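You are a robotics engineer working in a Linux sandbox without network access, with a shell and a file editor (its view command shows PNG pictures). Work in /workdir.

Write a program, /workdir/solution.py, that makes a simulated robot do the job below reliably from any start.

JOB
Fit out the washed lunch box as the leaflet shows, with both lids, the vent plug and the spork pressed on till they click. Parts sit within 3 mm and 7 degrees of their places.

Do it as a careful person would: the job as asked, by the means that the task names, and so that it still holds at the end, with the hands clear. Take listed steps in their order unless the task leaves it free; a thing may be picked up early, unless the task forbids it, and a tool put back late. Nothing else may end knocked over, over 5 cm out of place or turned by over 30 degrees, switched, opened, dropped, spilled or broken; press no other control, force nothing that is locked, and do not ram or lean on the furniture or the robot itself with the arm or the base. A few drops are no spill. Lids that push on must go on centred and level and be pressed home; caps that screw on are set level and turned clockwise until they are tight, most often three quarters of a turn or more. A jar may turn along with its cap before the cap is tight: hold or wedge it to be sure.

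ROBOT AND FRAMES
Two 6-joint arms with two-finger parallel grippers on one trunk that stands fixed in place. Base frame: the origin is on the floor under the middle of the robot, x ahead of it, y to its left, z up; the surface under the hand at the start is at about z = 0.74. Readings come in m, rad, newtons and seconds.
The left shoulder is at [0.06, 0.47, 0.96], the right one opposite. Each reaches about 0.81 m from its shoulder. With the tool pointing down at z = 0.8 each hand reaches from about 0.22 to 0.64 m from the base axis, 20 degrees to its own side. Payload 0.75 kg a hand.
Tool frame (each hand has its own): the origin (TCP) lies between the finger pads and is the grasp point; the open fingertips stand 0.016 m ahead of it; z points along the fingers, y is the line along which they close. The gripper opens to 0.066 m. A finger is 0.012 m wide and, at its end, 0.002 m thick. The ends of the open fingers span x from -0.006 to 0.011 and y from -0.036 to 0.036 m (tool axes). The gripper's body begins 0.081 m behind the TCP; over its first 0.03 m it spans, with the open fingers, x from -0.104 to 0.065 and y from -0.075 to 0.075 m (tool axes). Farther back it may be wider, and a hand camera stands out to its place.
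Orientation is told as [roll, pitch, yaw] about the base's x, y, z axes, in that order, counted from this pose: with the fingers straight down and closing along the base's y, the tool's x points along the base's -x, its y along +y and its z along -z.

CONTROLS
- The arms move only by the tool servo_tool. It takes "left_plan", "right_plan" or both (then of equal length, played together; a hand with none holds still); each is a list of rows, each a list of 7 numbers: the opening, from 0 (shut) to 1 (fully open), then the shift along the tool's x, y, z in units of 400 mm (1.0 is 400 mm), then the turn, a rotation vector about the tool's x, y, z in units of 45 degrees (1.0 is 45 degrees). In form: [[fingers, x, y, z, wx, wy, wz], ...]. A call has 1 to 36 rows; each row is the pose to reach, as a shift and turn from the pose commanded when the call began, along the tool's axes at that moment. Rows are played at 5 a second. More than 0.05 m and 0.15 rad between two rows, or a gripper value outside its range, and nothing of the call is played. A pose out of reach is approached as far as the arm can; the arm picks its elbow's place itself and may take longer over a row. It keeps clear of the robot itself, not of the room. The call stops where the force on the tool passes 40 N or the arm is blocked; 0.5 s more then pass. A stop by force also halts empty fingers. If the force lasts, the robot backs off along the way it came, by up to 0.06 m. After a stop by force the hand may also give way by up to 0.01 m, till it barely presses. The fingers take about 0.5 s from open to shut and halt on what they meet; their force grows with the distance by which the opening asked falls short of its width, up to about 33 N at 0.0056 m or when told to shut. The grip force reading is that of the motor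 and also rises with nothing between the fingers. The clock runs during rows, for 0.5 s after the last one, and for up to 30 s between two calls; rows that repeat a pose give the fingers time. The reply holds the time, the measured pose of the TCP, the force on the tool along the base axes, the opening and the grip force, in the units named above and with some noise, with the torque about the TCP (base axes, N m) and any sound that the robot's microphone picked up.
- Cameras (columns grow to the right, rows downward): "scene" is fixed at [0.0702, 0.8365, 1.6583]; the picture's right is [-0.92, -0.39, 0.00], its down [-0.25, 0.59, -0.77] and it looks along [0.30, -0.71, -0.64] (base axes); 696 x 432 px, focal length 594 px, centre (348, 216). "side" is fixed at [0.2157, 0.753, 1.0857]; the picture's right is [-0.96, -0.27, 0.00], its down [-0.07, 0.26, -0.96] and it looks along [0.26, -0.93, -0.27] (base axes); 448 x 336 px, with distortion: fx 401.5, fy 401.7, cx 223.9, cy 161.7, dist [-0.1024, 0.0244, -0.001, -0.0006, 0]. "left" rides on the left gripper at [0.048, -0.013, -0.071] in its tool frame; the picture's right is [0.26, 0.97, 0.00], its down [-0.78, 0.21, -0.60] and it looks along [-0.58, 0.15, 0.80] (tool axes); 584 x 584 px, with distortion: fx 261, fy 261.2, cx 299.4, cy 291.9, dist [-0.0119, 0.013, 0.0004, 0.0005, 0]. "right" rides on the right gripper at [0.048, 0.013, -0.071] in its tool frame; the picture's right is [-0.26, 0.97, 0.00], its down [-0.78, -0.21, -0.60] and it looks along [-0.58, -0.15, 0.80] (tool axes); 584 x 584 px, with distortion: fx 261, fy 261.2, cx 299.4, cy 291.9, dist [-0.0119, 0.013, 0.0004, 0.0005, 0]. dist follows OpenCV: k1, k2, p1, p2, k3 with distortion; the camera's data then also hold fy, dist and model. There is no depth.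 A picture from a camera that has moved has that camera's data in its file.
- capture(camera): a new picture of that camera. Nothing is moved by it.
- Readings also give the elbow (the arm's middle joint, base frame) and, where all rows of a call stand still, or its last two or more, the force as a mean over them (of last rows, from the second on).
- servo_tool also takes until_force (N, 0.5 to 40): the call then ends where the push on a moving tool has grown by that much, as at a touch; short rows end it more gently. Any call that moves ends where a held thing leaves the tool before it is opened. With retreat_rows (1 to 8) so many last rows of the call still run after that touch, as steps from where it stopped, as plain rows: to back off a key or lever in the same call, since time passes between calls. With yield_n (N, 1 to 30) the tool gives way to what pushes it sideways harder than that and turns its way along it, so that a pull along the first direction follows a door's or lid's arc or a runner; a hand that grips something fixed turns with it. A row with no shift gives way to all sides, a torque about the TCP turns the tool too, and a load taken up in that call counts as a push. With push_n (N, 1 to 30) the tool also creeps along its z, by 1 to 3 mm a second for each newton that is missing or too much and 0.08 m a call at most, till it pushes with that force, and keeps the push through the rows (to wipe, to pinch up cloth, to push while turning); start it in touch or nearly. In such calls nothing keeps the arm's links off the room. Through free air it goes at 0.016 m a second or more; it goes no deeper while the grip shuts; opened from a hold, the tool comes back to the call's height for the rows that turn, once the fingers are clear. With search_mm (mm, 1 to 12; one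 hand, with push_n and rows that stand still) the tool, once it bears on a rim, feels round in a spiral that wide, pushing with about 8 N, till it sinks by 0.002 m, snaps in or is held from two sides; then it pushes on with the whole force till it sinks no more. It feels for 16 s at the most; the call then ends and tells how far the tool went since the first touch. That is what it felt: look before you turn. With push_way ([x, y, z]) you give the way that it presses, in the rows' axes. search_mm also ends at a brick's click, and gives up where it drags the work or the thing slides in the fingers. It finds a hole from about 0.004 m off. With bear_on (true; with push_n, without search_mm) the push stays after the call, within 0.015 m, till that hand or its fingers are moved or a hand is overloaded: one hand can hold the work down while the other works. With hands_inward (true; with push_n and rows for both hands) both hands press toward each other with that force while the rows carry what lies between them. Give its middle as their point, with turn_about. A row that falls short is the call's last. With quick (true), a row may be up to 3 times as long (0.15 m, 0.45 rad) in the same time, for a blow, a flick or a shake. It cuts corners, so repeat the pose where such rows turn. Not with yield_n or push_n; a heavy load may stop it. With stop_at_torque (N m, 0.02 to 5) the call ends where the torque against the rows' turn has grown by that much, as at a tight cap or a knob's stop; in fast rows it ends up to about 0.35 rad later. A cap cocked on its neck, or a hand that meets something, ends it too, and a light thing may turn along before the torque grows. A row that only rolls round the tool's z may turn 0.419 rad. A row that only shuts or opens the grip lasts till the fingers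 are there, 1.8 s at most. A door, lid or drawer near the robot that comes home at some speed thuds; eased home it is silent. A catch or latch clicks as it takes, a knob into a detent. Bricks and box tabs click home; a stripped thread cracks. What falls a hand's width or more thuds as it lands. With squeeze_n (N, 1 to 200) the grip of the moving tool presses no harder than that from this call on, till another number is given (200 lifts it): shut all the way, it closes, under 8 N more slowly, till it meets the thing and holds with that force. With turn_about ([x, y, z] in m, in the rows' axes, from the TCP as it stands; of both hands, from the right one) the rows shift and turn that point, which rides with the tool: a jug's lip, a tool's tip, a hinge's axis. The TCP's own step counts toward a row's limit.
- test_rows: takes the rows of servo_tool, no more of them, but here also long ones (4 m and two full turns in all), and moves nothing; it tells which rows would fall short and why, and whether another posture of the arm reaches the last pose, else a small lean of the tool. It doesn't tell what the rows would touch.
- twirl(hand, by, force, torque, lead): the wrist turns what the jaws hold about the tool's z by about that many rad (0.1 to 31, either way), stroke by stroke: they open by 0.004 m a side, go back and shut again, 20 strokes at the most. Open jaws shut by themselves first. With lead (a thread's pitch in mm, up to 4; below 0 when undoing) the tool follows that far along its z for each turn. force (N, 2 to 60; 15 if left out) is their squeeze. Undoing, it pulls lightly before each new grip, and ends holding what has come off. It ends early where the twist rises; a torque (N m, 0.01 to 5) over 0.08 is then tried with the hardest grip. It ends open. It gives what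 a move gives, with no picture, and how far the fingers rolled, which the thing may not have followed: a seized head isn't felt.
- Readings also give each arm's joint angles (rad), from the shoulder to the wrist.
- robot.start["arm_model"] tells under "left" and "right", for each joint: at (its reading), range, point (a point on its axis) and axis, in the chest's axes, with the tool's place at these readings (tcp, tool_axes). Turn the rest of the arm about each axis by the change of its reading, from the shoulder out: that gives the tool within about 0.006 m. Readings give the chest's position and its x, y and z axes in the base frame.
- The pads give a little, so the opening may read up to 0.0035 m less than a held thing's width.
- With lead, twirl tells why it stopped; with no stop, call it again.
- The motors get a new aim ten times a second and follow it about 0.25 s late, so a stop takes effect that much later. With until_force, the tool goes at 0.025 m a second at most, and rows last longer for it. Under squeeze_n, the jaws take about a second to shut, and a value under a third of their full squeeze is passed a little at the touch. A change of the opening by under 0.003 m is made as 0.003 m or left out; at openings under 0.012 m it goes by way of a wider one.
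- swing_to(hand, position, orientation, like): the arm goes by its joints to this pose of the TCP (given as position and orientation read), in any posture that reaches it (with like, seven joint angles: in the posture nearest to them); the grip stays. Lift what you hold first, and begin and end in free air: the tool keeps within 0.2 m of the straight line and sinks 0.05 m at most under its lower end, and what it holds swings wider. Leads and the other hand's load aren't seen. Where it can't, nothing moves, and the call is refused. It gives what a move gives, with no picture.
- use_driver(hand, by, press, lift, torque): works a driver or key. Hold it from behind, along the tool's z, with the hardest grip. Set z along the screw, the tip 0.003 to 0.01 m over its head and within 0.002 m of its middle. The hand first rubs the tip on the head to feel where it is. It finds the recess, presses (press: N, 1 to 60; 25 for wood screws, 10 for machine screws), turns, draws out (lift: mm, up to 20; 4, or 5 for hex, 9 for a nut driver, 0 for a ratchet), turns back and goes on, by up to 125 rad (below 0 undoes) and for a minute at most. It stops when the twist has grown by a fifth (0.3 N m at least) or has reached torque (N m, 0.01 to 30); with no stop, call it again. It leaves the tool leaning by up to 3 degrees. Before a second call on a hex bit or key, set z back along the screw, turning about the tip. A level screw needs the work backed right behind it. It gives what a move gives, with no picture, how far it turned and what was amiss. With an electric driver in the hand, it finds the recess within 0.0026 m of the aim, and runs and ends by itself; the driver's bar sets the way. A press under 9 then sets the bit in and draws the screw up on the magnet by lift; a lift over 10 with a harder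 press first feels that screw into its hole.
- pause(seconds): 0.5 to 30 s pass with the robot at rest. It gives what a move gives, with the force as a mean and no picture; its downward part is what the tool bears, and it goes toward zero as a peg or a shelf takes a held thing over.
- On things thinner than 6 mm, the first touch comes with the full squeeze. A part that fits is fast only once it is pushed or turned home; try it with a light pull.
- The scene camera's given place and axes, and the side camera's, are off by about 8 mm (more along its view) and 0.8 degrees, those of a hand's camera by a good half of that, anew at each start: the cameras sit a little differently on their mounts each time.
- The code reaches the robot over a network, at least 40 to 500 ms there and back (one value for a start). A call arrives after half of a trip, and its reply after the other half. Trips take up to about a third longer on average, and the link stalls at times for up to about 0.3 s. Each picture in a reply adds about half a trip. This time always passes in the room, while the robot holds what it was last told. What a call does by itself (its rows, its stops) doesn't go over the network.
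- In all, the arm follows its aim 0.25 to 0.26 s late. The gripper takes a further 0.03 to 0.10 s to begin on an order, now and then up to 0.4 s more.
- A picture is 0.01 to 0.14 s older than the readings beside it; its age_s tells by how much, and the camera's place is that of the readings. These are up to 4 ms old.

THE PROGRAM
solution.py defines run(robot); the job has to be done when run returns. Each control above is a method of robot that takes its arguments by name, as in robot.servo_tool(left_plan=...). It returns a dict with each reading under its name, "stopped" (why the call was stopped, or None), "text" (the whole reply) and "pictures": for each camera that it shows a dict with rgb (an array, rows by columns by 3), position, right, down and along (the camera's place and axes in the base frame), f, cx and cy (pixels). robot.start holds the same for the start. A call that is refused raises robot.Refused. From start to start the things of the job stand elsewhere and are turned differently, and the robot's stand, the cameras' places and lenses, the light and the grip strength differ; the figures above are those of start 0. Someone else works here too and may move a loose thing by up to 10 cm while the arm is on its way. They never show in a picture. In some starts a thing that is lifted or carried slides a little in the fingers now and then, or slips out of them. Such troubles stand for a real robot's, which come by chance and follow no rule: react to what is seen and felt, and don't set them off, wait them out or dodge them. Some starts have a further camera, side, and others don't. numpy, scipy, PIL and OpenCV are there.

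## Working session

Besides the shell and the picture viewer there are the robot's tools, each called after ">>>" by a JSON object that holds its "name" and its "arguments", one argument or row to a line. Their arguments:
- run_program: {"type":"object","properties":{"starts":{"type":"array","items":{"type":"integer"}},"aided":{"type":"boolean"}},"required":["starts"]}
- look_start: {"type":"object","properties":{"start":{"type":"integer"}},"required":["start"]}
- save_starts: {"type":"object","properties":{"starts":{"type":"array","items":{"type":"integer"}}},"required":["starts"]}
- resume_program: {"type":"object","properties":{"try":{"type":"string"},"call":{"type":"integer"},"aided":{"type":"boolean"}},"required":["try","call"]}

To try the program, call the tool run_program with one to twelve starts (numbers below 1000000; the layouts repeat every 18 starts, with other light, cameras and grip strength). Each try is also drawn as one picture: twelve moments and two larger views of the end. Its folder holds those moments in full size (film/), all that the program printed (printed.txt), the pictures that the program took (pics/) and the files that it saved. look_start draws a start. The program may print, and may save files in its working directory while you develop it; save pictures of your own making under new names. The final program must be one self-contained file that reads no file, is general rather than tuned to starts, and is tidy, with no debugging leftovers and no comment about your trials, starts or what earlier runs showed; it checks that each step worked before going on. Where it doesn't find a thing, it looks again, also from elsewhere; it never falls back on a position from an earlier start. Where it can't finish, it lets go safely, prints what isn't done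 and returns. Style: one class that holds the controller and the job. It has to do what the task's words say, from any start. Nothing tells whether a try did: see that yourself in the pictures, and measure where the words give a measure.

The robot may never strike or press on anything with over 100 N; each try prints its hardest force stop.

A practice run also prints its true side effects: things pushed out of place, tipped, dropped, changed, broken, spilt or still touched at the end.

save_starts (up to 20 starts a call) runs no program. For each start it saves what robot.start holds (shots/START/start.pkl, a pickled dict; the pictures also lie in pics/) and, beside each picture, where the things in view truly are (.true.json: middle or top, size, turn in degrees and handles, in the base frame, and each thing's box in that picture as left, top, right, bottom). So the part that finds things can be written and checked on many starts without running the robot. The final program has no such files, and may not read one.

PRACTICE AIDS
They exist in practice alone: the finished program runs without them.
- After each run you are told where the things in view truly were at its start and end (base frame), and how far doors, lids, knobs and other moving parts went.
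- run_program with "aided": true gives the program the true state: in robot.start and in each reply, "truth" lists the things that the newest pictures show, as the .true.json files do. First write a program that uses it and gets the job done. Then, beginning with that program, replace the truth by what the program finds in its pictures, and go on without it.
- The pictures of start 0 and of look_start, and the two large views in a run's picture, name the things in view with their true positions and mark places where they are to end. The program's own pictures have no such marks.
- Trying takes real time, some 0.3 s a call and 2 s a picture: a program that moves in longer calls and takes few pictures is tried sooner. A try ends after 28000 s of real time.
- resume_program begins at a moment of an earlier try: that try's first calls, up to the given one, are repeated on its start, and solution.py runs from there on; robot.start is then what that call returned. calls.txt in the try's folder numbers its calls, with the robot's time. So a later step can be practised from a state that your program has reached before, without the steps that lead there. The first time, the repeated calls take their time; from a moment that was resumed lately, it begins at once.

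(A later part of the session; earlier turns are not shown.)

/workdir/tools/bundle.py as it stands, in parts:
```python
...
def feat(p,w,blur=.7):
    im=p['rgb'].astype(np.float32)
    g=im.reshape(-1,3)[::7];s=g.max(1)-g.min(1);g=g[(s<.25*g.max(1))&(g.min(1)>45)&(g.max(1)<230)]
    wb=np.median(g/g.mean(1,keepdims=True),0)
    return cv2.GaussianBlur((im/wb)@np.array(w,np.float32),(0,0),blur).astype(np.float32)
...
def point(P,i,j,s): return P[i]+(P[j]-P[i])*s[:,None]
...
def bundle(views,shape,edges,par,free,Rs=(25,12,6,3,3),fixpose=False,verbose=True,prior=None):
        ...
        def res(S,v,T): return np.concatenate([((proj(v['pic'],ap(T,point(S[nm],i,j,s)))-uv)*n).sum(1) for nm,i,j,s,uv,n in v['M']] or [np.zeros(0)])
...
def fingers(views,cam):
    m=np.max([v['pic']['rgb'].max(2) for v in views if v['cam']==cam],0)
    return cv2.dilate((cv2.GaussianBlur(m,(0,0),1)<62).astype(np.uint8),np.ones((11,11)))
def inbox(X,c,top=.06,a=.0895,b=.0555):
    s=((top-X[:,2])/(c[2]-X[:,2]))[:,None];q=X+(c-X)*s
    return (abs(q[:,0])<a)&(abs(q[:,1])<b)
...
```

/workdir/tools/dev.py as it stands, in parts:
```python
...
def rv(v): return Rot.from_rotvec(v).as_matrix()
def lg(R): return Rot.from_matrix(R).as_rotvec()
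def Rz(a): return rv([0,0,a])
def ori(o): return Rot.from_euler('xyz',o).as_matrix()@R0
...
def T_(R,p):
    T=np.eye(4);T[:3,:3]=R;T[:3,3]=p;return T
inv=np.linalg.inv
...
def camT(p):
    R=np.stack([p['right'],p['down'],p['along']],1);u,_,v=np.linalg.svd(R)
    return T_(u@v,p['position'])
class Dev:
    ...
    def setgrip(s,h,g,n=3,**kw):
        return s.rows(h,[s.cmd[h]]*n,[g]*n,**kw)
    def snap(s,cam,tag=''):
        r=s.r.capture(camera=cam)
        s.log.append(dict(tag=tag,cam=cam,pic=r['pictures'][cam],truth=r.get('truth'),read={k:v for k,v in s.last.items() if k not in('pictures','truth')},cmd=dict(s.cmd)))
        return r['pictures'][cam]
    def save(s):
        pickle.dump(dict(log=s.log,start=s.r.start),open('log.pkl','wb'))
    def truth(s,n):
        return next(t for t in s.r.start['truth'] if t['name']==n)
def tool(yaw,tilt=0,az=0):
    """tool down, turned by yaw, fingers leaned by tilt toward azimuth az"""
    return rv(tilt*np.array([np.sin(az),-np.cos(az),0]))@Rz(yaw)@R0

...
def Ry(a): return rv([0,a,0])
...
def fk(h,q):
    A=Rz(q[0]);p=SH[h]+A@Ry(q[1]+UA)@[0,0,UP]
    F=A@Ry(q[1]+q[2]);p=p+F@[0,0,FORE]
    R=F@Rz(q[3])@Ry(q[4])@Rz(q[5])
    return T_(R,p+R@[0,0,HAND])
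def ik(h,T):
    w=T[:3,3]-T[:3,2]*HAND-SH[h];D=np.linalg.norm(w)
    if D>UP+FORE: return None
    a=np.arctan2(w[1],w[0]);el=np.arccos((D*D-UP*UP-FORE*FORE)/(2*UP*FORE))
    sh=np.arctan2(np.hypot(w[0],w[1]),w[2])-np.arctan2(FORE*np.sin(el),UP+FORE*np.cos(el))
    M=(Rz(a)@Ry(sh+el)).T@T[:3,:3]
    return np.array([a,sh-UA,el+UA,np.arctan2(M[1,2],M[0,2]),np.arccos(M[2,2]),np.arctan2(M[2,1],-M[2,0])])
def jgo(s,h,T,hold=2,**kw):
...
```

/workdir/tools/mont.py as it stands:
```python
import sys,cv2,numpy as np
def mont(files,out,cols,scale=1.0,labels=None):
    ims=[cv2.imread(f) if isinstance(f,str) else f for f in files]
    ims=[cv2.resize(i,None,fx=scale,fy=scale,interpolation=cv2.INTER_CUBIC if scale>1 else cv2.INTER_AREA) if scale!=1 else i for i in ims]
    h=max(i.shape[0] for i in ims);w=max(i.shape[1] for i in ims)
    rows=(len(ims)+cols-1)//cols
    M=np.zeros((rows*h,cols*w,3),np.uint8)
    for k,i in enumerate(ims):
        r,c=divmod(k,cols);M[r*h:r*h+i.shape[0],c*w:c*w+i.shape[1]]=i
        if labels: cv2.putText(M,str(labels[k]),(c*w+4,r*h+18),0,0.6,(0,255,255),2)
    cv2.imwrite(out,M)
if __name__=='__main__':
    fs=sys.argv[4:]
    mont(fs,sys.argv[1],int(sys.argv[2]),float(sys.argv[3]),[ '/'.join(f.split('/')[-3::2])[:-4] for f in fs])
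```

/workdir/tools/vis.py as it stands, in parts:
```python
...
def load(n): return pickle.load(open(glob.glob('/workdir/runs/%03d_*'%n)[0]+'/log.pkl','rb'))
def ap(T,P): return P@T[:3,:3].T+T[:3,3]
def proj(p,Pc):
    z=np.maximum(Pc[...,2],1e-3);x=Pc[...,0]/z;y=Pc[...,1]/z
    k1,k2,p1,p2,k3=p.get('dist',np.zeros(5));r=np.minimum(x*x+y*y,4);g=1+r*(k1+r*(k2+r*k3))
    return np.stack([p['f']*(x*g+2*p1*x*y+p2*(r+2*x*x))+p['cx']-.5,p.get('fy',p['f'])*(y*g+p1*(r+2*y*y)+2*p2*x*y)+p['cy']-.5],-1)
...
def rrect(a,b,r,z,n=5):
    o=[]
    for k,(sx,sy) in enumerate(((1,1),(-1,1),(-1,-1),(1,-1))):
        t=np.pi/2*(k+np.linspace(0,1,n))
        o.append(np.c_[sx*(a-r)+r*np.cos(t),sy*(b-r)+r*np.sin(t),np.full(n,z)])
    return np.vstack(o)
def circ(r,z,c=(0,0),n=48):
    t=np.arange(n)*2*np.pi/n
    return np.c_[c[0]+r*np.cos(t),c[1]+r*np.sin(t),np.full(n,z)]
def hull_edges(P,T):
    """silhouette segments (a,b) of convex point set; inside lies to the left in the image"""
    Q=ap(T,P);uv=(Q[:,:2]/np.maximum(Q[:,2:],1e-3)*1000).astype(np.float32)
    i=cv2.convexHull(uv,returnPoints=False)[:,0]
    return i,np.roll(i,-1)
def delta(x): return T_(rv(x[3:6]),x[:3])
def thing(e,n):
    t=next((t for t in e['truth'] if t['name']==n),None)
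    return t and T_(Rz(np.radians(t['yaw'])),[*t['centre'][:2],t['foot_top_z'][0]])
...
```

>>> {"name": "run_program", "arguments": {
  "starts": [3,4,11],
  "aided": true
}}

```text
start 3: the program ran to its end; ended at 234 s after 95 calls; force stops 0; side effects: none; picture: runs/006_start3/film.png
truly, at the start (base frame, m): lunch box middle [0.454, -0.036, 0.77], turned -108.0 degrees; dressing pot middle [0.373, 0.369, 0.76], turned -39.0 degrees; long divider middle [0.552, 0.197, 0.774], turned -103.0 degrees; short divider middle [0.512, 0.206, 0.774], turned -103.0 degrees; ice pack middle [0.33, 0.14, 0.751], turned 114.0 degrees; dressing pot lid middle [0.605, 0.077, 0.746], turned -67.0 degrees; lunch box lid middle [0.557, -0.306, 0.757], turned -60.0 degrees; vent plug middle [0.621, -0.026, 0.75], turned 4.0 degrees; spork middle [0.319, -0.212, 0.757], turned -106.0 degrees; spork rest middle [0.32, -0.207, 0.746], turned -106.0 degrees; peg rack middle [0.533, 0.201, 0.755], turned -103.0 degrees
truly, at the end (base frame, m): lunch box middle [0.454, -0.036, 0.77], turned -108.0 degrees; dressing pot middle [0.373, 0.369, 0.76], turned -39.0 degrees; long divider middle [0.552, 0.197, 0.774], turned -103.0 degrees; short divider middle [0.512, 0.206, 0.774], turned -103.0 degrees; ice pack middle [0.33, 0.14, 0.751], turned 114.0 degrees; dressing pot lid middle [0.605, 0.077, 0.746], turned -67.0 degrees; lunch box lid middle [0.557, -0.306, 0.757], turned -60.0 degrees; vent plug middle [0.621, -0.026, 0.75], turned 4.0 degrees; spork middle [0.319, -0.212, 0.757], turned -106.0 degrees; juice jug middle [0.37, 0.556, 0.774], turned -90.0 degrees; spork rest middle [0.32, -0.207, 0.746], turned -106.0 degrees; dust cover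 middle [0.545, 0.575, 0.778], turned -90.0 degrees; peg rack middle [0.533, 0.201, 0.755], turned -103.0 degrees; juicer motor base middle [0.48, 0.775, 0.779], turned -90.0 degrees

start 4: the program ran to its end; ended at 252 s after 95 calls; force stops 0; side effects: none; picture: runs/006_start4/film.png
truly, at the start (base frame, m): lunch box middle [0.463, -0.058, 0.77], turned -36.0 degrees; dressing pot middle [0.452, 0.288, 0.76], turned -3.0 degrees; long divider middle [0.556, 0.185, 0.774], turned -83.0 degrees; short divider middle [0.516, 0.18, 0.774], turned -83.0 degrees; ice pack middle [0.316, 0.262, 0.751], turned 156.0 degrees; dressing pot lid middle [0.359, 0.153, 0.746], turned 75.0 degrees; lunch box lid middle [0.644, -0.345, 0.757], turned 79.0 degrees; vent plug middle [0.293, -0.068, 0.75], turned -57.0 degrees; spork middle [0.43, -0.305, 0.757], turned -65.0 degrees; spork rest middle [0.428, -0.3, 0.746], turned -65.0 degrees; peg rack middle [0.537, 0.183, 0.755], turned -83.0 degrees
truly, at the end (base frame, m): lunch box middle [0.463, -0.058, 0.77], turned -36.0 degrees; dressing pot middle [0.452, 0.288, 0.76], turned -3.0 degrees; long divider middle [0.556, 0.185, 0.774], turned -83.0 degrees; short divider middle [0.516, 0.18, 0.774], turned -83.0 degrees; ice pack middle [0.316, 0.262, 0.751], turned 156.0 degrees; dressing pot lid middle [0.359, 0.153, 0.746], turned 75.0 degrees; lunch box lid middle [0.644, -0.345, 0.757], turned 79.0 degrees; vent plug middle [0.293, -0.068, 0.75], turned -57.0 degrees; spork middle [0.43, -0.305, 0.757], turned -65.0 degrees; spork rest middle [0.428, -0.3, 0.746], turned -65.0 degrees; juice jug middle [0.37, 0.556, 0.774], turned -90.0 degrees; dust cover middle [0.545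, 0.575, 0.778], turned -90.0 degrees; peg rack middle [0.537, 0.183, 0.755], turned -83.0 degrees; juicer motor base middle [0.48, 0.775, 0.779], turned -90.0 degrees

start 11: the program ran to its end; ended at 233 s after 96 calls; force stops 0; side effects: none; picture: runs/006_start11/film.png
truly, at the start (base frame, m): lunch box middle [0.454, -0.072, 0.77], turned -85.0 degrees; dressing pot middle [0.332, -0.114, 0.76], turned 94.0 degrees; long divider middle [0.587, 0.125, 0.774], turned -93.0 degrees; short divider middle [0.546, 0.127, 0.774], turned -93.0 degrees; ice pack middle [0.469, 0.274, 0.751], turned 145.0 degrees; dressing pot lid middle [0.303, -0.017, 0.746], turned 175.0 degrees; lunch box lid middle [0.519, -0.356, 0.757], turned 103.0 degrees; vent plug middle [0.485, -0.201, 0.75], turned -23.0 degrees; spork middle [0.351, -0.24, 0.757], turned -94.0 degrees; spork rest middle [0.352, -0.235, 0.746], turned -94.0 degrees
truly, at the end (base frame, m): lunch box middle [0.454, -0.072, 0.77], turned -85.0 degrees; dressing pot middle [0.332, -0.114, 0.76], turned 94.0 degrees; long divider middle [0.587, 0.125, 0.774], turned -93.0 degrees; short divider middle [0.546, 0.127, 0.774], turned -93.0 degrees; ice pack middle [0.469, 0.274, 0.751], turned 145.0 degrees; dressing pot lid middle [0.303, -0.017, 0.746], turned 175.0 degrees; lunch box lid middle [0.519, -0.356, 0.757], turned 103.0 degrees; vent plug middle [0.485, -0.201, 0.75], turned -23.0 degrees; spork middle [0.351, -0.24, 0.757], turned -94.0 degrees; juice jug middle [0.37, 0.557, 0.774], turned -90.0 degrees; spork rest middle [0.352, -0.235, 0.746], turned -94.0 degrees; dust cover middle [0.545, 0.575, 0.778], turned -90.0 degrees; peg rack middle [0.568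, 0.126, 0.755], turned -93.0 degrees; juicer motor base middle [0.48, 0.775, 0.779], turned -90.0 degrees
```

```bash
cd /workdir; cat > tools/t5.py <<'E'
from bundle import *
def shape(q):
    return dict(body=np.vstack([rrect(.093,.059,.0098,.06),rrect(.093,.059,.0095,.0048)]),ro=circ(.0232,.0118,(.049,-.029)),ri=circ(.0209,.0118,(.049,-.029)))
def edges(S,T,R,q):
    o=[('body',*hull_edges(S['body'],T),'teal',4,None,1)]
    if R<=4:
        o.append(('ro',*hull_edges(S['ro'],T),'red',15,lambda X,c:inbox(X,c)&(((c[:2]-X[:,:2])*(X[:,:2]-[.049,-.029])).sum(1)<0),1))
        o.append(('ri',*hull_edges(S['ri'],T),'red',15,lambda X,c:inbox(X,c)&(((c[:2]-X[:,:2])*(X[:,:2]-[.049,-.029])).sum(1)>0),-1))
    return o
out={}
for run in ('006_start3','006_start4','006_start11'):
  L=pickle.load(open(f'/workdir/runs/{run}/log.pkl','rb'))['log']
  for h in('right','left'):
    V=[v for v in L if v['cam']==h];fm=fingers(L,h);res=[]
    for v in V:
        p=v['pic'];B=thing(v,'lunch box');T=inv(camT(p))@B;v['teal']=feat(p,(-1,.5,.5));v['red']=feat(p,(1,0,0));v['fing']=fm
        m=np.zeros((584,584),np.uint8);cv2.fillConvexPoly(m,cv2.convexHull(proj(p,ap(T,shape(0)['body'])).astype(np.int32)),1)
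        t=((v['teal']>10)*2.-1)*(fm==0)
        sc=cv2.matchTemplate(np.pad(t,50).astype(np.float32),m.astype(np.float32),cv2.TM_CCORR);dy,dx=np.array(np.unravel_index(sc.argmax(),sc.shape))-50
        v['T']=T_(rv([-dy/330,dx/300,0]),0)@T
        bundle([v],shape,edges,{},[],Rs=(15,10,6,4,3),verbose=False)
        r=np.concatenate([((proj(p,ap(v['T'],point(shape(0)[nm],i,j,s)))-uv)*n).sum(1) for nm,i,j,s,uv,n in v['M']])
        C=B@inv(v['T']);Cr=camT(p);E=C@inv(Cr)
        res.append(dict(C=C,Cr=Cr,B=B,read=v['read'],cmd=v['cmd'][h],good=(abs(r)<.7).mean(),n=len(r)))
    print(run,h,np.round([r['good'] for r in res],2))
    out[run,h]=res
pickle.dump(out,open('/workdir/view/cal.pkl','wb'))
E
python3 tools/t5.py
cat > tools/t6.py <<'E'
from vis import *
D=pickle.load(open('/workdir/view/cal.pkl','rb'))
def jac(h,q):
    T=fk(h,q);return np.array([(fk(h,q+np.eye(6)[k]*1e-5)[:3,3]-T[:3,3])/1e-5 for k in range(6)]).T
for (run,h),R in D.items():
    R=[r for r in R if r['good']>.8]
    M=np.mean([inv(T_(ori(r['read'][h+'_orientation']),r['read'][h+'_position']))@r['Cr'] for r in R],0)
    u,_,v=np.linalg.svd(M[:3,:3]);M[:3,:3]=u@v
    for r in R:
        r['q']=ik(h,r['Cr']@inv(M));r['e']=r['q']-ik(h,r['cmd'])
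    def f(x,mode):
        o=[]
        for r in R:
            q=r['q'];dq=x[:6].copy()
            if mode>=1: 
                dq[1]+=x[12]*(np.sin(q[1]+UA)+.5*np.sin(q[1]+q[2]));dq[2]+=x[13]*np.sin(q[1]+q[2])
                z=fk(h,q)[:3,2];F=Rz(q[0])@Ry(q[1]+q[2]);g=np.cross(z,[0,0,-1])
                dq[3]+=x[14]*g@F[:,2];dq[4]+=x[15]*g@(F@Rz(q[3]))[:,1]
            if mode>=2: dq+=x[16:22]*np.tanh(r['e']/.004)
            C=fk(h,q+dq)@M@delta(x[6:12])
            if mode>=3: C=T_(rv(x[25:28]),x[22:25])@C
            e=inv(r['B'])@C@inv(r['C'])@r['B']
            o+=[*(e[:3,3]*1000),*np.degrees(lg(e[:3,:3]))*4]
        return np.r_[o,x*20]
    for mode in range(4):
        s=least_squares(f,np.zeros(28),args=(mode,));e=s.fun[:-28].reshape(-1,6)
        print(run,h,len(R),mode,'rms mm',e[:,:3].std(0).round(2),'deg',(e[:,3:].std(0)/4).round(2),'off',np.degrees(s.x[:6]).round(2),'mount',(s.x[6:9]*1000).round(1),np.degrees(s.x[9:12]).round(2))
        if mode==3:print('     sag',np.degrees(s.x[12:16]).round(2),'lash',np.degrees(s.x[16:22]).round(2),'base',s.x[22:25]*1000,np.degrees(s.x[25:]))
E
python3 tools/t6.py
```

```text
006_start3 right [0.96 0.99 0.89 0.99 0.98 0.8  0.94 0.98 0.93 0.98 0.96 0.97 0.94 0.99 0.54 0.99 0.95 0.99 0.91 1.   0.98 0.96]
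006_start3 left [1.   0.97 0.99 0.9  0.99 0.9  0.98 0.96 0.9  0.98 0.82 0.99 0.92 1.   0.98 0.99 0.99 0.98 0.91 0.96 0.92 0.94]
006_start4 right [1.   1.   0.98 0.9  1.   0.91 0.96 1.   0.58 0.68 1.   0.98 0.98 0.99 1.   0.93 0.97 0.6  0.99 0.99 0.98 0.65]
006_start4 left [1.   1.   0.98 0.96 0.99 0.85 0.99 0.79 0.72 0.81 0.99 0.97 0.97 0.85 0.88 0.94 1.   0.81 0.98 0.76 0.96 0.92]
006_start11 right [0.97 0.95 0.97 0.85 0.65 0.97 0.97 0.57 0.98 0.95 0.74 0.98 0.97 0.97 0.94 0.97 0.98 0.95 0.86 0.95 0.99 0.99]
006_start11 left [0.98 0.64 0.99 0.94 0.97 0.96 0.7  0.98 0.85 0.97 0.74 0.96 0.93 0.9  0.97 0.78 0.64 0.97 0.93 0.92 0.97 0.94]
006_start3 right 21 0 rms mm [0.85 0.81 0.77] deg [0.41 0.24 0.11] off [ 1.82  1.06 -0.91 -4.5  -0.97 -0.35] mount [ 1.5  1.9 -5. ] [ 0.69  0.17 -0.32]
006_start3 right 21 1 rms mm [0.82 0.8  0.63] deg [0.41 0.22 0.12] off [ 1.82  1.88 -1.03 -4.51 -0.93 -0.35] mount [ 1.6  2.2 -5.5] [ 0.71  0.16 -0.32]
006_start3 right 21 2 rms mm [0.71 0.78 0.63] deg [0.4  0.2  0.14] off [ 1.84  1.89 -1.37 -4.49 -0.81 -0.35] mount [ 1.7  1.8 -4.9] [ 0.72  0.15 -0.33]
006_start3 right 21 3 rms mm [0.37 0.28 0.46] deg [0.3  0.16 0.07] off [ 0.64 -1.03 -0.3  -4.19 -1.07 -0.83] mount [ 1.5  1.  -3.5] [ 0.65  0.4  -0.74]
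     sag [ 0.06  0.27 -0.22 -0.05] lash [-0.02  0.02 -0.01 -0.02  0.03 -0.08] base [-16.8221 -11.5873  -9.505 ] [-1.2221  0.5777  0.1541]
006_start3 left 22 0 rms mm [0.6  0.44 0.41] deg [0.35 0.26 0.12] off [ 0.41  0.05 -0.12 -1.32  0.05 -0.6 ] mount [-0.7  2.5  1.9] [ 0.08  0.62 -0.28]
006_start3 left 22 1 rms mm [0.57 0.42 0.35] deg [0.36 0.26 0.12] off [ 0.41 -0.04  0.36 -1.32  0.07 -0.59] mount [-0.7  2.8  1.6] [ 0.08  0.62 -0.27]
006_start3 left 22 2 rms mm [0.54 0.46 0.34] deg [0.35 0.25 0.12] off [ 0.4  -0.1   0.72 -1.34  0.12 -0.6 ] mount [-0.7  2.9  1.5] [ 0.09  0.62 -0.28]
006_start3 left 22 3 rms mm [0.38 0.35 0.36] deg [0.33 0.21 0.12] off [-0.16 -0.6   0.66 -1.41 -0.1  -0.92] mount [-0.9  1.7  2.7] [ 0.06  0.81 -0.54]
     sag [ 0.18 -0.73 -0.21  0.17] lash [-0.02 -0.04 -0.07 -0.06 -0.11  0.  ] base [ 1.4405 13.8253 -1.5822] [ 0.5035  0.1929 -0.1477]
006_start4 right 18 0 rms mm [3.05 2.58 4.53] deg [1.22 2.25 1.5 ] off [ 0.64  1.57 -2.04 -2.49  2.2  -0.03] mount [-2.2  2.7  4.3] [-0.33  0.06  0.01]
006_start4 right 18 1 rms mm [3.16 2.67 4.35] deg [1.29 2.09 1.46] off [ 0.68  2.71 -3.83 -2.48  2.88 -0.02] mount [-1.6 -1.   9.1] [-0.15 -0.07 -0.06]
006_start4 right 18 2 rms mm [2.87 2.82 4.44] deg [1.34 1.95 1.42] off [ 0.83  2.36 -4.5  -3.27  3.12  0.03] mount [-0.6 -2.  10.6] [-0.18  0.06  0.08]
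006_start4 right 18 3 rms mm [2.63 2.74 4.06] deg [1.01 1.79 1.41] off [ 1.81 -8.17  0.4  -1.94  3.53  1.39] mount [-1.2  1.4  6.5] [ 0.13 -0.62  1.28]
     sag [ 1.49  2.28  2.64 -0.53] lash [-0.08  0.13  0.05 -1.27  0.08 -0.5 ] base [ 19.6734 -58.9073 -45.3455] [-2.8672  0.2015  2.0901]
006_start4 left 19 0 rms mm [3.77 5.29 9.63] deg [3.74 1.2  0.55] off [ 1.41  1.87 -2.9  -2.35  3.94  0.54] mount [-1.6  7.8  5.9] [0.28 0.17 0.81]
006_start4 left 19 1 rms mm [3.79 4.92 9.23] deg [3.71 1.22 0.6 ] off [ 1.38  0.44  8.93 -2.31  4.65  0.52] mount [-1.9  7.6  6.4] [0.3 0.2 0.8]
006_start4 left 19 2 rms mm [3.92 4.23 8.94] deg [3.69 1.24 0.57] off [ 1.63  3.11  2.23 -2.47  4.81  0.63] mount [-0.8  6.4  7.6] [0.35 0.16 0.9 ]
006_start4 left 19 3 rms mm [3.88 4.25 8.83] deg [3.65 1.29 0.56] off [-0.06 -3.61  3.12 -2.39  5.11  0.45] mount [-0.3  8.9  4.4] [0.33 0.18 0.7 ]
     sag [-0.61 -5.71 -2.16 -1.85] lash [-0.5  -0.44 -0.77  0.03 -0.1  -0.03] base [-43.4632  69.9464 -34.3164] [4.2036 3.5025 1.2401]
006_start11 right 19 0 rms mm [0.55 0.46 0.61] deg [0.42 0.33 0.09] off [ 0.63  0.33 -0.42 -2.27  0.45  0.47] mount [ -0.4   0.9 -10.9] [ 0.31 -0.16  0.46]
006_start11 right 19 1 rms mm [0.5  0.47 0.63] deg [0.41 0.32 0.1 ] off [ 0.63  0.65  0.68 -2.28  0.53  0.47] mount [ -0.3   1.  -11. ] [ 0.32 -0.17  0.45]
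006_start11 right 19 2 rms mm [0.51 0.47 0.64] deg [0.41 0.31 0.1 ] off [ 0.63  0.58  0.63 -2.27  0.62  0.46] mount [ -0.4   0.9 -11. ] [ 0.33 -0.17  0.45]
006_start11 right 19 3 rms mm [0.24 0.34 0.62] deg [0.4  0.29 0.07] off [ 0.65  0.17  0.44 -2.37  0.25  0.72] mount [-0.3 -0.  -9.4] [ 0.38 -0.27  0.69]
     sag [-0.15 -0.41  0.27 -0.21] lash [-0.01 -0.   -0.03  0.   -0.02  0.01] base [-3.4553 -3.7956  3.0246] [-0.0204  0.2252  0.5383]
006_start11 left 17 0 rms mm [1.02 1.84 2.18] deg [1.18 0.35 0.2 ] off [ 2.11 -0.9   1.39 -5.81 -0.35 -0.63] mount [-1.7  3.3 -4.4] [ 0.42  0.63 -0.3 ]
006_start11 left 17 1 rms mm [1.   1.82 1.51] deg [1.19 0.38 0.19] off [ 2.16 -3.15  2.73 -5.86 -0.49 -0.6 ] mount [-1.2  1.3 -2.2] [ 0.44  0.57 -0.32]
006_start11 left 17 2 rms mm [1.02 1.75 1.51] deg [1.17 0.38 0.21] off [ 2.11 -2.9   0.49 -5.88 -0.08 -0.68] mount [-1.5  2.  -3.2] [ 0.43  0.64 -0.36]
006_start11 left 17 3 rms mm [1.08 0.99 1.81] deg [0.98 0.38 0.23] off [ 0.59 -5.71  3.22 -5.76  0.14 -0.4 ] mount [-1.   1.7 -4.3] [ 0.4   0.35 -0.23]
     sag [ 0.69 -4.36 -3.11  0.44] lash [-0.05 -0.17 -0.54  0.37 -0.51 -0.34] base [-52.8713  78.0688 -22.8975] [4.6665 3.4889 2.1594]
```

```bash
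cd /workdir; cat > tools/t6.py <<'E'
from vis import *
D=pickle.load(open('/workdir/view/cal.pkl','rb'))
for (run,h),R in D.items():
    R=[r for r in R if r['good']>.9]
    M=np.mean([inv(T_(ori(r['read'][h+'_orientation']),r['read'][h+'_position']))@r['Cr'] for r in R],0)
    u,_,v=np.linalg.svd(M[:3,:3]);M[:3,:3]=u@v
    for r in R:
        r['q']=ik(h,r['Cr']@inv(M));r['e']=r['q']-ik(h,r['cmd'])
    def grav(q):
        z=fk(h,q)[:3,2];F=Rz(q[0])@Ry(q[1]+q[2]);g=np.cross(z,[0,0,-1])
        return g@F[:,2],g@(F@Rz(q[3]))[:,1]
    def f(x,mode):
        o=[]
        for r in R:
            q=r['q'];dq=x[:6].copy()
            C=fk(h,q+dq)@M@delta(x[6:12])
            if mode>=1:
                C=fk(h,q+dq);C=T_(rv(Rz(q[0])@x[12:15])@C[:3,:3],C[:3,3])@M@delta(x[6:12])
            if mode>=2:
                C=fk(h,q+dq);C=T_(C[:3,:3],C[:3,3]+x[12:15])@M@delta(x[6:12])
            if mode>=3:
                a=fk(h,q+dq*[1,1,1,0,0,0]);C=T_(fk(h,q+dq)[:3,:3],a[:3,3]+x[12:15])@M@delta(x[6:12])
            e=inv(r['B'])@C@inv(r['C'])@r['B']
            o+=[*(e[:3,3]*1000),*np.degrees(lg(e[:3,:3]))*4]
        return np.r_[o,x*5]
    for mode in (0,1,2,3):
        s=least_squares(f,np.zeros(15),args=(mode,),loss='soft_l1',f_scale=.5);e=s.fun[:-15].reshape(-1,6)
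        print(run,h,len(R),mode,'mad mm',(1.5*np.median(abs(e[:,:3]),0)).round(2),'deg',(1.5*np.median(abs(e[:,3:]),0)/4).round(2),'off',np.degrees(s.x[:6]).round(2),'mount',(s.x[6:9]*1000).round(1),np.degrees(s.x[9:12]).round(2),s.x[12:])
    if run=='006_start3':
        s=least_squares(f,np.zeros(15),args=(2,),loss='soft_l1',f_scale=.5);e=s.fun[:-15].reshape(-1,6)
        for r,ee in zip(R,e):
            q=r['q'];w=Rz(-q[0])@r['B'][:3,:3]@ee[3:]/4
            print('    ',w.round(2),(Rz(-q[0])@r['B'][:3,:3]@ee[:3]).round(1),q.round(2),np.round(grav(q),2),(r['e']*1000).round())
E
python3 tools/t6.py
```

```text
006_start3 right 19 0 mad mm [0.43 0.51 0.37] deg [0.47 0.31 0.1 ] off [ 1.82  1.1  -0.97 -4.51 -0.93 -0.31] mount [ 1.5  2.1 -4.9] [ 0.72  0.15 -0.29] [0. 0. 0.]
006_start3 right 19 1 mad mm [0.55 0.6  0.4 ] deg [0.13 0.16 0.07] off [ 1.85  0.5  -0.31 -4.21 -1.51 -0.79] mount [ 1.5  0.2 -3.2] [ 0.59  0.35 -0.72] [-0.0071  0.0083 -0.0174]
006_start3 right 19 2 mad mm [0.37 0.28 0.45] deg [0.13 0.19 0.05] off [ 0.44  0.58 -0.07 -4.49 -1.35 -0.98] mount [ 1.4  0.3 -2.7] [ 0.58  0.47 -0.87] [-0.0095  0.011   0.0024]
006_start3 right 19 3 mad mm [2.35 2.11 2.39] deg [0.21 0.12 0.11] off [ 0.65  1.38 -0.74 -4.69 -1.46 -0.84] mount [ 1.4  1.9 -5.1] [ 0.57  0.35 -0.79] [0.0038 0.003  0.0047]
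     [-0.09  0.15 -0.05] [ 0.1 -0.1  0.6] [ 1.04  0.75  0.87 -0.41  1.52 -2.23] [0.4 0. ] [-2. -9. 13.  5. -5.  5.]
     [0.02 0.01 0.02] [-0.5 -0.4 -0.4] [0.71 0.49 1.21 0.18 1.17 1.66] [-0.16  0.26] [-0. 18.  3.  3. -2. -5.]
     [0.05 0.02 0.21] [-0.6 -0.3  0.1] [ 0.72  0.71  1.11  0.08  1.03 -1.  ] [-0.07  0.28] [ 1. 22. -1.  5.  1. -5.]
     [0.33 0.01 0.01] [-0.1  0.1 -0.6] [0.65 0.52 1.33 0.44 1.05 1.8 ] [-0.36  0.19] [ 1. 17.  1.  3. -2. -9.]
     [ 0.33  0.06 -0.05] [-0.8  0.2 -0.3] [ 0.7   0.47  1.54  0.08  0.71 -0.02] [-0.05  0.41] [-2. 16.  4.  7. -5. -4.]
     [-0.04  0.15 -0.11] [ 0.2 -0.3 -0.1] [0.84 0.77 0.71 0.21 1.66 2.63] [-0.21  0.01] [-1. -9. 14. -3. -7. -6.]
     [0.03 0.06 0.  ] [0.4 0.2 1. ] [ 1.04  0.67  1.39 -0.54  0.92  1.26] [0.36 0.09] [ 0. 21. -3. -3.  2.  8.]
     [ 0.19 -0.14  0.1 ] [-0.5  0.3 -0.3] [ 0.68  0.66  1.27  0.3   0.89 -1.66] [-0.22  0.28] [-0. 21.  9.  1.  3.  2.]
     [-0.01 -0.08 -0.01] [ 0.3 -0.3  0.4] [ 0.96  0.66  1.14 -0.07  1.08 -2.85] [0.06 0.26] [-3. -8. 11.  8. -5. -1.]
     [ 0.34  0.19 -0.01] [ 0.  -0.1 -0.1] [ 0.78  0.82  0.76  0.1   1.51 -2.58] [-0.1   0.06] [-3. -4.  3.  2.  1. -3.]
     [ 0.03 -0.1   0.09] [0.3 0.3 0.3] [ 0.86  0.53  1.4   0.02  0.97 -1.42] [-0.02  0.23] [-4. 17.  1.  4. -3. -7.]
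     [ 0.22  0.13 -0.06] [-0.   0.  -0.1] [0.68 0.67 0.8  0.26 1.68 1.61] [-0.25 -0.01] [  0. -11.  16.   1.  -8.  -9.]
     [0.14 0.16 0.02] [0.2 0.1 0.3] [ 0.97  0.99  0.58 -0.28  1.6  -0.88] [ 0.28 -0.03] [ 0. -6.  8.  4. -3. -1.]
     [-0.03 -0.22  0.01] [0.2 0.3 0.3] [ 0.91  0.24  1.64 -0.24  1.06 -2.59] [0.2  0.19] [ 2. 16. -5.  1.  6.  8.]
     [-0.14  0.56 -0.14] [ 0.2 -1.3  0.1] [ 1.08  0.64  1.07 -0.26  1.3   2.87] [0.25 0.12] [-2. -7. 11. -2. -3. -3.]
     [-1.04 -0.75  0.05] [ 0.7 -1.  -0.8] [ 0.89  0.59  0.95 -0.1   1.6   0.17] [0.1 0. ] [ 0. 18. 10.  0. -3.  0.]
     [ 0.25 -0.07 -0.03] [-0.5 -0.  -0.3] [0.74 1.02 0.45 0.09 1.74 1.97] [-0.08 -0.06] [ 1. -2. -4. -2.  6. -3.]
     [ 0.05 -0.12 -0.  ] [0.4 0.3 0.2] [ 0.87  0.55  1.45  0.03  0.82 -2.44] [-0.02  0.31] [-1. 22. -7. -2.  6.  8.]
     [ 0.4  0.1 -0. ] [-0.2 -0.  -0.1] [0.82 0.84 0.75 0.   1.55 0.62] [-0.  0.] [ 1. -4.  5.  3.  1. -6.]
006_start3 left 20 0 mad mm [0.47 0.23 0.38] deg [0.16 0.14 0.07] off [ 0.39 -0.14  0.1  -1.29 -0.06 -0.58] mount [-0.8  1.9  2.6] [ 0.03  0.63 -0.25] [0. 0. 0.]
006_start3 left 20 1 mad mm [0.4 0.2 0.4] deg [0.17 0.15 0.07] off [ 0.49 -0.18  0.16 -1.57 -0.12 -0.82] mount [-1.   1.9  2.7] [ 0.02  0.78 -0.43] [ 0.0067  0.     -0.0104]
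006_start3 left 20 2 mad mm [0.23 0.14 0.25] deg [0.14 0.15 0.06] off [-0.03 -0.04  0.16 -1.27 -0.23 -0.78] mount [-0.7  1.1  3.6] [ 0.04  0.72 -0.43] [0.0034 0.0034 0.0026]
006_start3 left 20 3 mad mm [0.5  0.33 1.06] deg [0.16 0.13 0.06] off [ 0.04 -0.26  0.42 -1.32 -0.26 -0.74] mount [-0.4  2.1  2.8] [ 0.06  0.68 -0.41] [ 0.0011 -0.0011  0.001 ]
     [ 0.22 -0.28  0.01] [0.3 0.  0.1] [-0.9   0.74  0.92 -0.18  1.08  2.37] [0.16 0.37] [ 2. -7.  6. -2.  3.  1.]
     [-0.16 -0.01 -0.04] [-0.1 -0.1  0.4] [-0.97  0.82  0.86  0.27  1.39  2.81] [-0.26  0.07] [ 4. -6.  5. -7. -3. -5.]
     [-0.13 -0.02  0.08] [-0.1 -0.   0. ] [-0.9   0.82  0.72  0.04  1.3  -2.01] [-0.04  0.29] [ 0. 21. -5. -5. 10.  7.]
     [-0.02 -0.11  0.01] [-0.5  0.1 -0.2] [-0.71  0.58  1.3  -0.35  0.96  1.48] [0.27 0.26] [ 3. 26. -7. -3.  4.  2.]
     [-0.02  0.08  0.06] [-0.2 -0.3 -0.1] [-0.81  1.04  0.54 -0.26  1.51 -2.41] [0.25 0.05] [  2.   8. -20.  -1.  12.  -5.]
     [ 0.05 -0.52  0.02] [ 0.4  0.1 -0.7] [-0.74  0.7   0.94 -0.11  1.29  0.02] [0.11 0.21] [ -1.  30. -12.  -4.  10.  -7.]
     [-0.19 -0.07 -0.09] [-0.  -0.1  0.1] [-0.92  0.59  1.2   0.04  1.01  2.7 ] [-0.03  0.33] [ 4. 24. -9. -5.  8.  3.]
     [-0.38  0.21 -0.3 ] [ 0.2 -0.4 -0.8] [-0.74  0.66  1.07 -0.2   1.34 -0.61] [0.19 0.06] [ 1. -8. 10. -1. -3.  9.]
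     [-0.02  0.01 -0.03] [ 0.1 -0.2  0.1] [-0.98  0.7   1.17  0.17  1.03 -2.79] [-0.14  0.24] [ 3. 25. -9. -7.  7.  9.]
     [-0.02  0.    0.01] [-0.   0.1  0.3] [-0.92  0.82  0.94  0.11  1.09 -2.72] [-0.1   0.29] [ 3. -2. -2. -4.  7.  1.]
     [ 0.34 -1.19 -0.2 ] [ 0.8  0.  -0.9] [-0.97  0.45  1.27  0.09  1.17 -2.29] [-0.09  0.25] [ 3. 21. -6. -1. -5. -5.]
     [0.07 0.02 0.09] [-0.2  0.1  0.1] [-0.84  0.87  0.63 -0.04  1.47 -2.31] [0.04 0.18] [ 4. -3.  1. -2.  4.  3.]
     [0.06 0.11 0.04] [-0.2  0.1  0.4] [-0.93  1.03  0.45 -0.04  1.6   2.78] [0.04 0.07] [  2.  13. -33.   1.  22.  -7.]
     [ 0.11 -0.16 -0.01] [-0.2  0.2  0.2] [-0.93  0.8   0.82 -0.04  1.24  2.4 ] [0.04 0.28] [  4.  28. -12.  -2.  11.   1.]
     [0.06 0.07 0.04] [-0.1  0.1  0.2] [-0.81  1.03  0.45 -0.16  1.56 -2.67] [0.16 0.09] [ -0.  12. -31.  -1.  21.   1.]
     [0.15 0.1  0.03] [-0.2  0.2  0.1] [-0.77  0.98  0.62 -0.19  1.29 -1.83] [0.18 0.24] [-1. 27. -2. -0. -1. -5.]
     [0.13 0.52 0.07] [-0.2  0.3  0.1] [-1.14  0.8   0.74  0.42  1.22 -1.52] [-0.39  0.34] [-2. 25. -3. -5.  5. -1.]
     [-0.36  0.32 -0.08] [ 0.2 -0.1 -0.1] [-1.02  0.37  1.55  0.32  0.85  0.15] [-0.22  0.33] [ 1. 19. -7. -3.  7.  6.]
     [-0.29  0.13  0.  ] [ 0.   0.1 -0.6] [-0.65  0.46  1.41 -0.61  1.09  1.04] [0.48 0.1 ] [  3. -10.  14.   1.  -1.  -1.]
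     [ 0.34 -0.28  0.01] [0.2 0.  0. ] [-1.05  0.69  1.18  0.35  1.02 -2.84] [-0.28  0.22] [  2.  -8.  10. -10.   1.   8.]
006_start4 right 18 0 mad mm [1.11 1.32 0.89] deg [0.2  0.13 0.17] off [ 0.42  1.28 -1.65 -2.1   2.02 -0.08] mount [-0.3  3.   6.4] [-0.07 -0.32 -0.34] [0. 0. 0.]
006_start4 right 18 1 mad mm [0.51 1.02 0.72] deg [0.11 0.1  0.1 ] off [ 0.32  0.39 -0.77 -1.64  1.14 -0.11] mount [0.  0.7 9.6] [-0.06 -0.31 -0.37] [-0.0093  0.0166  0.0012]
006_start4 right 18 2 mad mm [0.37 0.34 0.44] deg [0.13 0.14 0.1 ] off [ 0.12  0.2  -0.07 -2.07  1.61 -0.22] mount [-0.2  2.2  8.2] [-0.06 -0.25 -0.47] [0.0015 0.0057 0.0003]
006_start4 right 18 3 mad mm [0.8  0.71 0.95] deg [0.09 0.13 0.13] off [ 0.34 -0.78  0.95 -2.21  1.58 -0.1 ] mount [-0.2  0.8  9.4] [-0.06 -0.34 -0.38] [ 0.0059 -0.0014 -0.0025]
006_start4 left 14 0 mad mm [1.16 0.81 0.45] deg [0.32 0.4  0.3 ] off [ 1.55  0.62 -1.12 -2.17  2.96  0.79] mount [ 1.9  1.7 12.3] [-0.44 -0.7   0.46] [0. 0. 0.]
006_start4 left 14 1 mad mm [0.68 0.91 0.71] deg [0.19 0.11 0.12] off [ 1.72  0.21 -0.83 -2.44  2.4   0.37] mount [ 0.8  1.5 15.1] [-0.3  -0.31  0.23] [ 0.006   0.0173 -0.0198]
006_start4 left 14 2 mad mm [0.35 0.28 0.31] deg [0.25 0.11 0.11] off [ 0.64 -0.19  0.43 -2.15  2.56  0.39] mount [ 0.8  4.  12.7] [-0.25 -0.33  0.24] [0.0122 0.0016 0.0003]
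006_start4 left 14 3 mad mm [1.18 0.48 1.72] deg [0.23 0.06 0.09] off [ 0.95 -0.43  0.79 -2.34  2.52  0.57] mount [ 0.8  2.1 17.8] [-0.13 -0.44  0.38] [0.0003 0.0019 0.0037]
006_start11 right 17 0 mad mm [0.34 0.59 0.26] deg [0.19 0.22 0.07] off [ 0.62  0.24 -0.33 -2.26  0.41  0.46] mount [ -0.2  -0.  -10.8] [ 0.16 -0.18  0.44] [0. 0. 0.]
006_start11 right 17 1 mad mm [0.57 0.33 0.22] deg [0.12 0.11 0.07] off [ 0.6  -0.05 -0.09 -2.35  0.12  0.68] mount [-0.2 -0.6 -9.5] [ 0.22 -0.23  0.67] [0.0026 0.0064 0.0083]
006_start11 right 17 2 mad mm [0.16 0.19 0.27] deg [0.15 0.1  0.06] off [ 1.18  0.    0.17 -2.23  0.19  0.71] mount [ -0.3  -0.1 -10.1] [ 0.22 -0.27  0.69] [ 0.0052 -0.003   0.0011]
006_start11 right 17 3 mad mm [0.5 1.5 1.9] deg [0.15 0.13 0.06] off [ 1.29  0.27 -0.1  -2.26  0.2   0.78] mount [-0.7  0.1 -9.7] [ 0.24 -0.32  0.73] [ 0.0099 -0.0099  0.0017]
006_start11 left 16 0 mad mm [0.61 0.78 1.02] deg [0.47 0.43 0.1 ] off [ 2.18 -1.12  1.5  -5.75 -0.27 -0.6 ] mount [-0.   2.5 -2.1] [ 0.5   0.42 -0.44] [0. 0. 0.]
006_start11 left 16 1 mad mm [0.37 0.8  1.07] deg [0.17 0.21 0.13] off [ 2.04 -0.22  0.55 -5.82  0.54 -0.13] mount [-0.5  3.9 -6.2] [ 0.41  0.15 -0.05] [ 0.0002 -0.0141  0.0208]
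006_start11 left 16 2 mad mm [0.66 0.52 0.38] deg [0.14 0.17 0.09] off [ 3.11  0.2  -0.32 -5.89  0.09 -0.17] mount [-0.1  1.3 -3. ] [ 0.4   0.14 -0.11] [-0.012  -0.0015  0.0025]
006_start11 left 16 3 mad mm [2.45 1.64 4.48] deg [0.11 0.17 0.07] off [ 3.35  0.07 -0.24 -5.93  0.18 -0.05] mount [ 1.   3.3 -3.1] [ 0.42  0.05 -0.03] [-0.0278 -0.0147  0.0019]
```

```bash
cd /workdir; cat > solution.py <<'E'
import sys; sys.path.insert(0,'/workdir/tools')
from dev import *
def run(robot):
    d=Dev(robot);rng=np.random.default_rng(1)
    for h,y in (('left',.35),('right',-.3)):
        d.jgo(h,T_(tool(0,.2,np.pi),[.45,y,.86]))
        for g in (1,.75,.5,.25,.06,0,.5,1):
            r=d.setgrip(h,g,4);d.snap(h,'g%.2f'%g);print(g,r[h+'_width'],r[h+'_gripper_force'])
    d.jgo('right',T_(tool(np.pi/2,.5,np.pi/2),[.36,-.2,.92]))
    for yaw in (90,45,0,-45,-90,-135,-180):
        d.jgo('left',T_(tool(np.radians(yaw)),[.36,.0,.86]));d.snap('right','yaw%d'%yaw)
    d.setgrip('left',0,4);d.snap('right','shut')
    d.jgo('left',T_(tool(np.radians(-90)),[.36,.0,.86]));d.snap('right','shut')
    d.jgo('left',T_(tool(0),[.35,.4,.95]))
    t=d.truth('lunch box')
    for y,z,x in ((-.12,.95,.6),(-.0,.96,.57),(-.12,.88,.55)):
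        d.jgo('right',T_(tool(0,.65,.4),[x,y,z]));d.snap('right','leaflet')
    d.save()
E
```

```text
(no output)
```

>>> {"name": "run_program", "arguments": {
  "starts": [3,4,11],
  "aided": true
}}

```text
start 3: the program ran to its end; ended at 70 s after 60 calls; force stops 0; side effects: none; picture: runs/007_start3/film.png
truly, at the start (base frame, m): lunch box middle [0.454, -0.036, 0.77], turned -108.0 degrees; dressing pot middle [0.373, 0.369, 0.76], turned -39.0 degrees; long divider middle [0.552, 0.197, 0.774], turned -103.0 degrees; short divider middle [0.512, 0.206, 0.774], turned -103.0 degrees; ice pack middle [0.33, 0.14, 0.751], turned 114.0 degrees; dressing pot lid middle [0.605, 0.077, 0.746], turned -67.0 degrees; lunch box lid middle [0.557, -0.306, 0.757], turned -60.0 degrees; vent plug middle [0.621, -0.026, 0.75], turned 4.0 degrees; spork middle [0.319, -0.212, 0.757], turned -106.0 degrees; spork rest middle [0.32, -0.207, 0.746], turned -106.0 degrees; peg rack middle [0.533, 0.201, 0.755], turned -103.0 degrees
truly, at the end (base frame, m): lunch box middle [0.454, -0.036, 0.77], turned -108.0 degrees; dressing pot middle [0.373, 0.369, 0.76], turned -39.0 degrees; long divider middle [0.552, 0.197, 0.774], turned -103.0 degrees; short divider middle [0.512, 0.206, 0.774], turned -103.0 degrees; ice pack middle [0.33, 0.14, 0.751], turned 114.0 degrees; dressing pot lid middle [0.605, 0.077, 0.746], turned -67.0 degrees; lunch box lid middle [0.557, -0.306, 0.757], turned -60.0 degrees; vent plug middle [0.621, -0.026, 0.75], turned 4.0 degrees; spork middle [0.319, -0.212, 0.757], turned -106.0 degrees; juice jug middle [0.37, 0.556, 0.774], turned -90.0 degrees; leaflet middle [0.792, -0.072, 0.873], turned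 -87.0 degrees; spork rest middle [0.32, -0.207, 0.746], turned -106.0 degrees; dust cover middle [0.545, 0.575, 0.778], turned -90.0 degrees; peg rack middle [0.533, 0.201, 0.755], turned -103.0 degrees
1 0.0661 0.1
0.75 0.0501 0.0
0.5 0.033 0.1
0.25 0.016 0.1
0.06 0.0039 0.0
0 0.0 26.0
0.5 0.033 0.0
1 0.0661 0.1
1 0.0661 0.0
0.75 0.0501 0.1
0.5 0.033 0.0
0.25 0.016 0.0
0.06 0.0039 0.1
0 0.0 25.6
0.5 0.033 0.0
1 0.0661 0.0

start 4: the program ran to its end; ended at 74 s after 60 calls; force stops 0; side effects: none; picture: runs/007_start4/film.png
truly, at the start (base frame, m): lunch box middle [0.463, -0.058, 0.77], turned -36.0 degrees; dressing pot middle [0.452, 0.288, 0.76], turned -3.0 degrees; long divider middle [0.556, 0.185, 0.774], turned -83.0 degrees; short divider middle [0.516, 0.18, 0.774], turned -83.0 degrees; ice pack middle [0.316, 0.262, 0.751], turned 156.0 degrees; dressing pot lid middle [0.359, 0.153, 0.746], turned 75.0 degrees; lunch box lid middle [0.644, -0.345, 0.757], turned 79.0 degrees; vent plug middle [0.293, -0.068, 0.75], turned -57.0 degrees; spork middle [0.43, -0.305, 0.757], turned -65.0 degrees; spork rest middle [0.428, -0.3, 0.746], turned -65.0 degrees; peg rack middle [0.537, 0.183, 0.755], turned -83.0 degrees
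truly, at the end (base frame, m): lunch box middle [0.463, -0.058, 0.77], turned -36.0 degrees; dressing pot middle [0.452, 0.288, 0.76], turned -3.0 degrees; long divider middle [0.556, 0.185, 0.774], turned -83.0 degrees; short divider middle [0.516, 0.18, 0.774], turned -83.0 degrees; ice pack middle [0.316, 0.262, 0.751], turned 156.0 degrees; dressing pot lid middle [0.359, 0.153, 0.746], turned 75.0 degrees; lunch box lid middle [0.644, -0.345, 0.757], turned 79.0 degrees; vent plug middle [0.293, -0.068, 0.75], turned -57.0 degrees; spork middle [0.43, -0.305, 0.757], turned -65.0 degrees; spork rest middle [0.428, -0.3, 0.746], turned -65.0 degrees; juice jug middle [0.37, 0.556, 0.774], turned -90.0 degrees; leaflet middle [0.781, 0.025, 0.873], turned -97.0 degrees; dust cover middle [0.545, 0.575, 0.778], turned -90.0 degrees; peg rack middle [0.537, 0.183, 0.755], turned -83.0 degrees; juicer motor base middle [0.48, 0.775, 0.779], turned -90.0 degrees
1 0.066 0.0
0.75 0.0502 0.0
0.5 0.033 0.0
0.25 0.0158 0.2
0.06 0.004 0.0
0 0.0 26.2
0.5 0.033 0.0
1 0.066 0.0
1 0.066 0.1
0.75 0.0502 0.1
0.5 0.033 0.1
0.25 0.0172 0.0
0.06 0.004 0.1
0 0.0 25.9
0.5 0.033 0.0
1 0.066 0.0

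start 11: the program ran to its end; ended at 69 s after 60 calls; force stops 0; side effects: none; picture: runs/007_start11/film.png
truly, at the start (base frame, m): lunch box middle [0.454, -0.072, 0.77], turned -85.0 degrees; dressing pot middle [0.332, -0.114, 0.76], turned 94.0 degrees; long divider middle [0.587, 0.125, 0.774], turned -93.0 degrees; short divider middle [0.546, 0.127, 0.774], turned -93.0 degrees; ice pack middle [0.469, 0.274, 0.751], turned 145.0 degrees; dressing pot lid middle [0.303, -0.017, 0.746], turned 175.0 degrees; lunch box lid middle [0.519, -0.356, 0.757], turned 103.0 degrees; vent plug middle [0.485, -0.201, 0.75], turned -23.0 degrees; spork middle [0.351, -0.24, 0.757], turned -94.0 degrees; spork rest middle [0.352, -0.235, 0.746], turned -94.0 degrees
truly, at the end (base frame, m): lunch box middle [0.454, -0.072, 0.77], turned -85.0 degrees; dressing pot middle [0.332, -0.114, 0.76], turned 94.0 degrees; long divider middle [0.587, 0.125, 0.774], turned -93.0 degrees; short divider middle [0.546, 0.127, 0.774], turned -93.0 degrees; ice pack middle [0.469, 0.274, 0.751], turned 145.0 degrees; dressing pot lid middle [0.303, -0.017, 0.746], turned 175.0 degrees; lunch box lid middle [0.519, -0.356, 0.757], turned 103.0 degrees; vent plug middle [0.485, -0.201, 0.75], turned -23.0 degrees; spork middle [0.351, -0.24, 0.757], turned -94.0 degrees; leaflet middle [0.779, -0.027, 0.873], turned -100.0 degrees; juice jug middle [0.37, 0.557, 0.774], turned -90.0 degrees; spork rest middle [0.352, -0.235, 0.746], turned -94.0 degrees; peg rack middle [0.568, 0.126, 0.755], turned -93.0 degrees; dust cover middle [0.545, 0.575, 0.778], turned -90.0 degrees; juicer motor base middle [0.48, 0.775, 0.779], turned -90.0 degrees
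1 0.0659 0.1
0.75 0.0499 0.1
0.5 0.033 0.1
0.25 0.017 0.1
0.06 0.0038 0.1
0 0.0 25.9
0.5 0.033 0.1
1 0.0659 0.1
1 0.0659 0.1
0.75 0.0499 0.1
0.5 0.033 0.0
0.25 0.017 0.0
0.06 0.0038 0.0
0 0.0 25.4
0.5 0.033 0.0
1 0.0659 0.2
```

```bash
cd /workdir; python3 - <<'E'
import sys; sys.path.insert(0,'/workdir/tools')
from vis import *
L=pickle.load(open('/workdir/runs/007_start11/log.pkl','rb'))['log']
g=lambda i:(255*(L[i]['pic']['rgb'][...,::-1]/255.)**.6).astype(np.uint8)
mont([g(i) for i in (0,2,5,8,10,13)]+[g(i) for i in (16,18,20)],'view/a.png',3,1)
mont([cv2.rotate(L[i]['pic']['rgb'][...,::-1].copy(),cv2.ROTATE_180)[230:,:] for i in (25,26)],'view/b.png',1,2.2)
E
```

```text
(no output)
```

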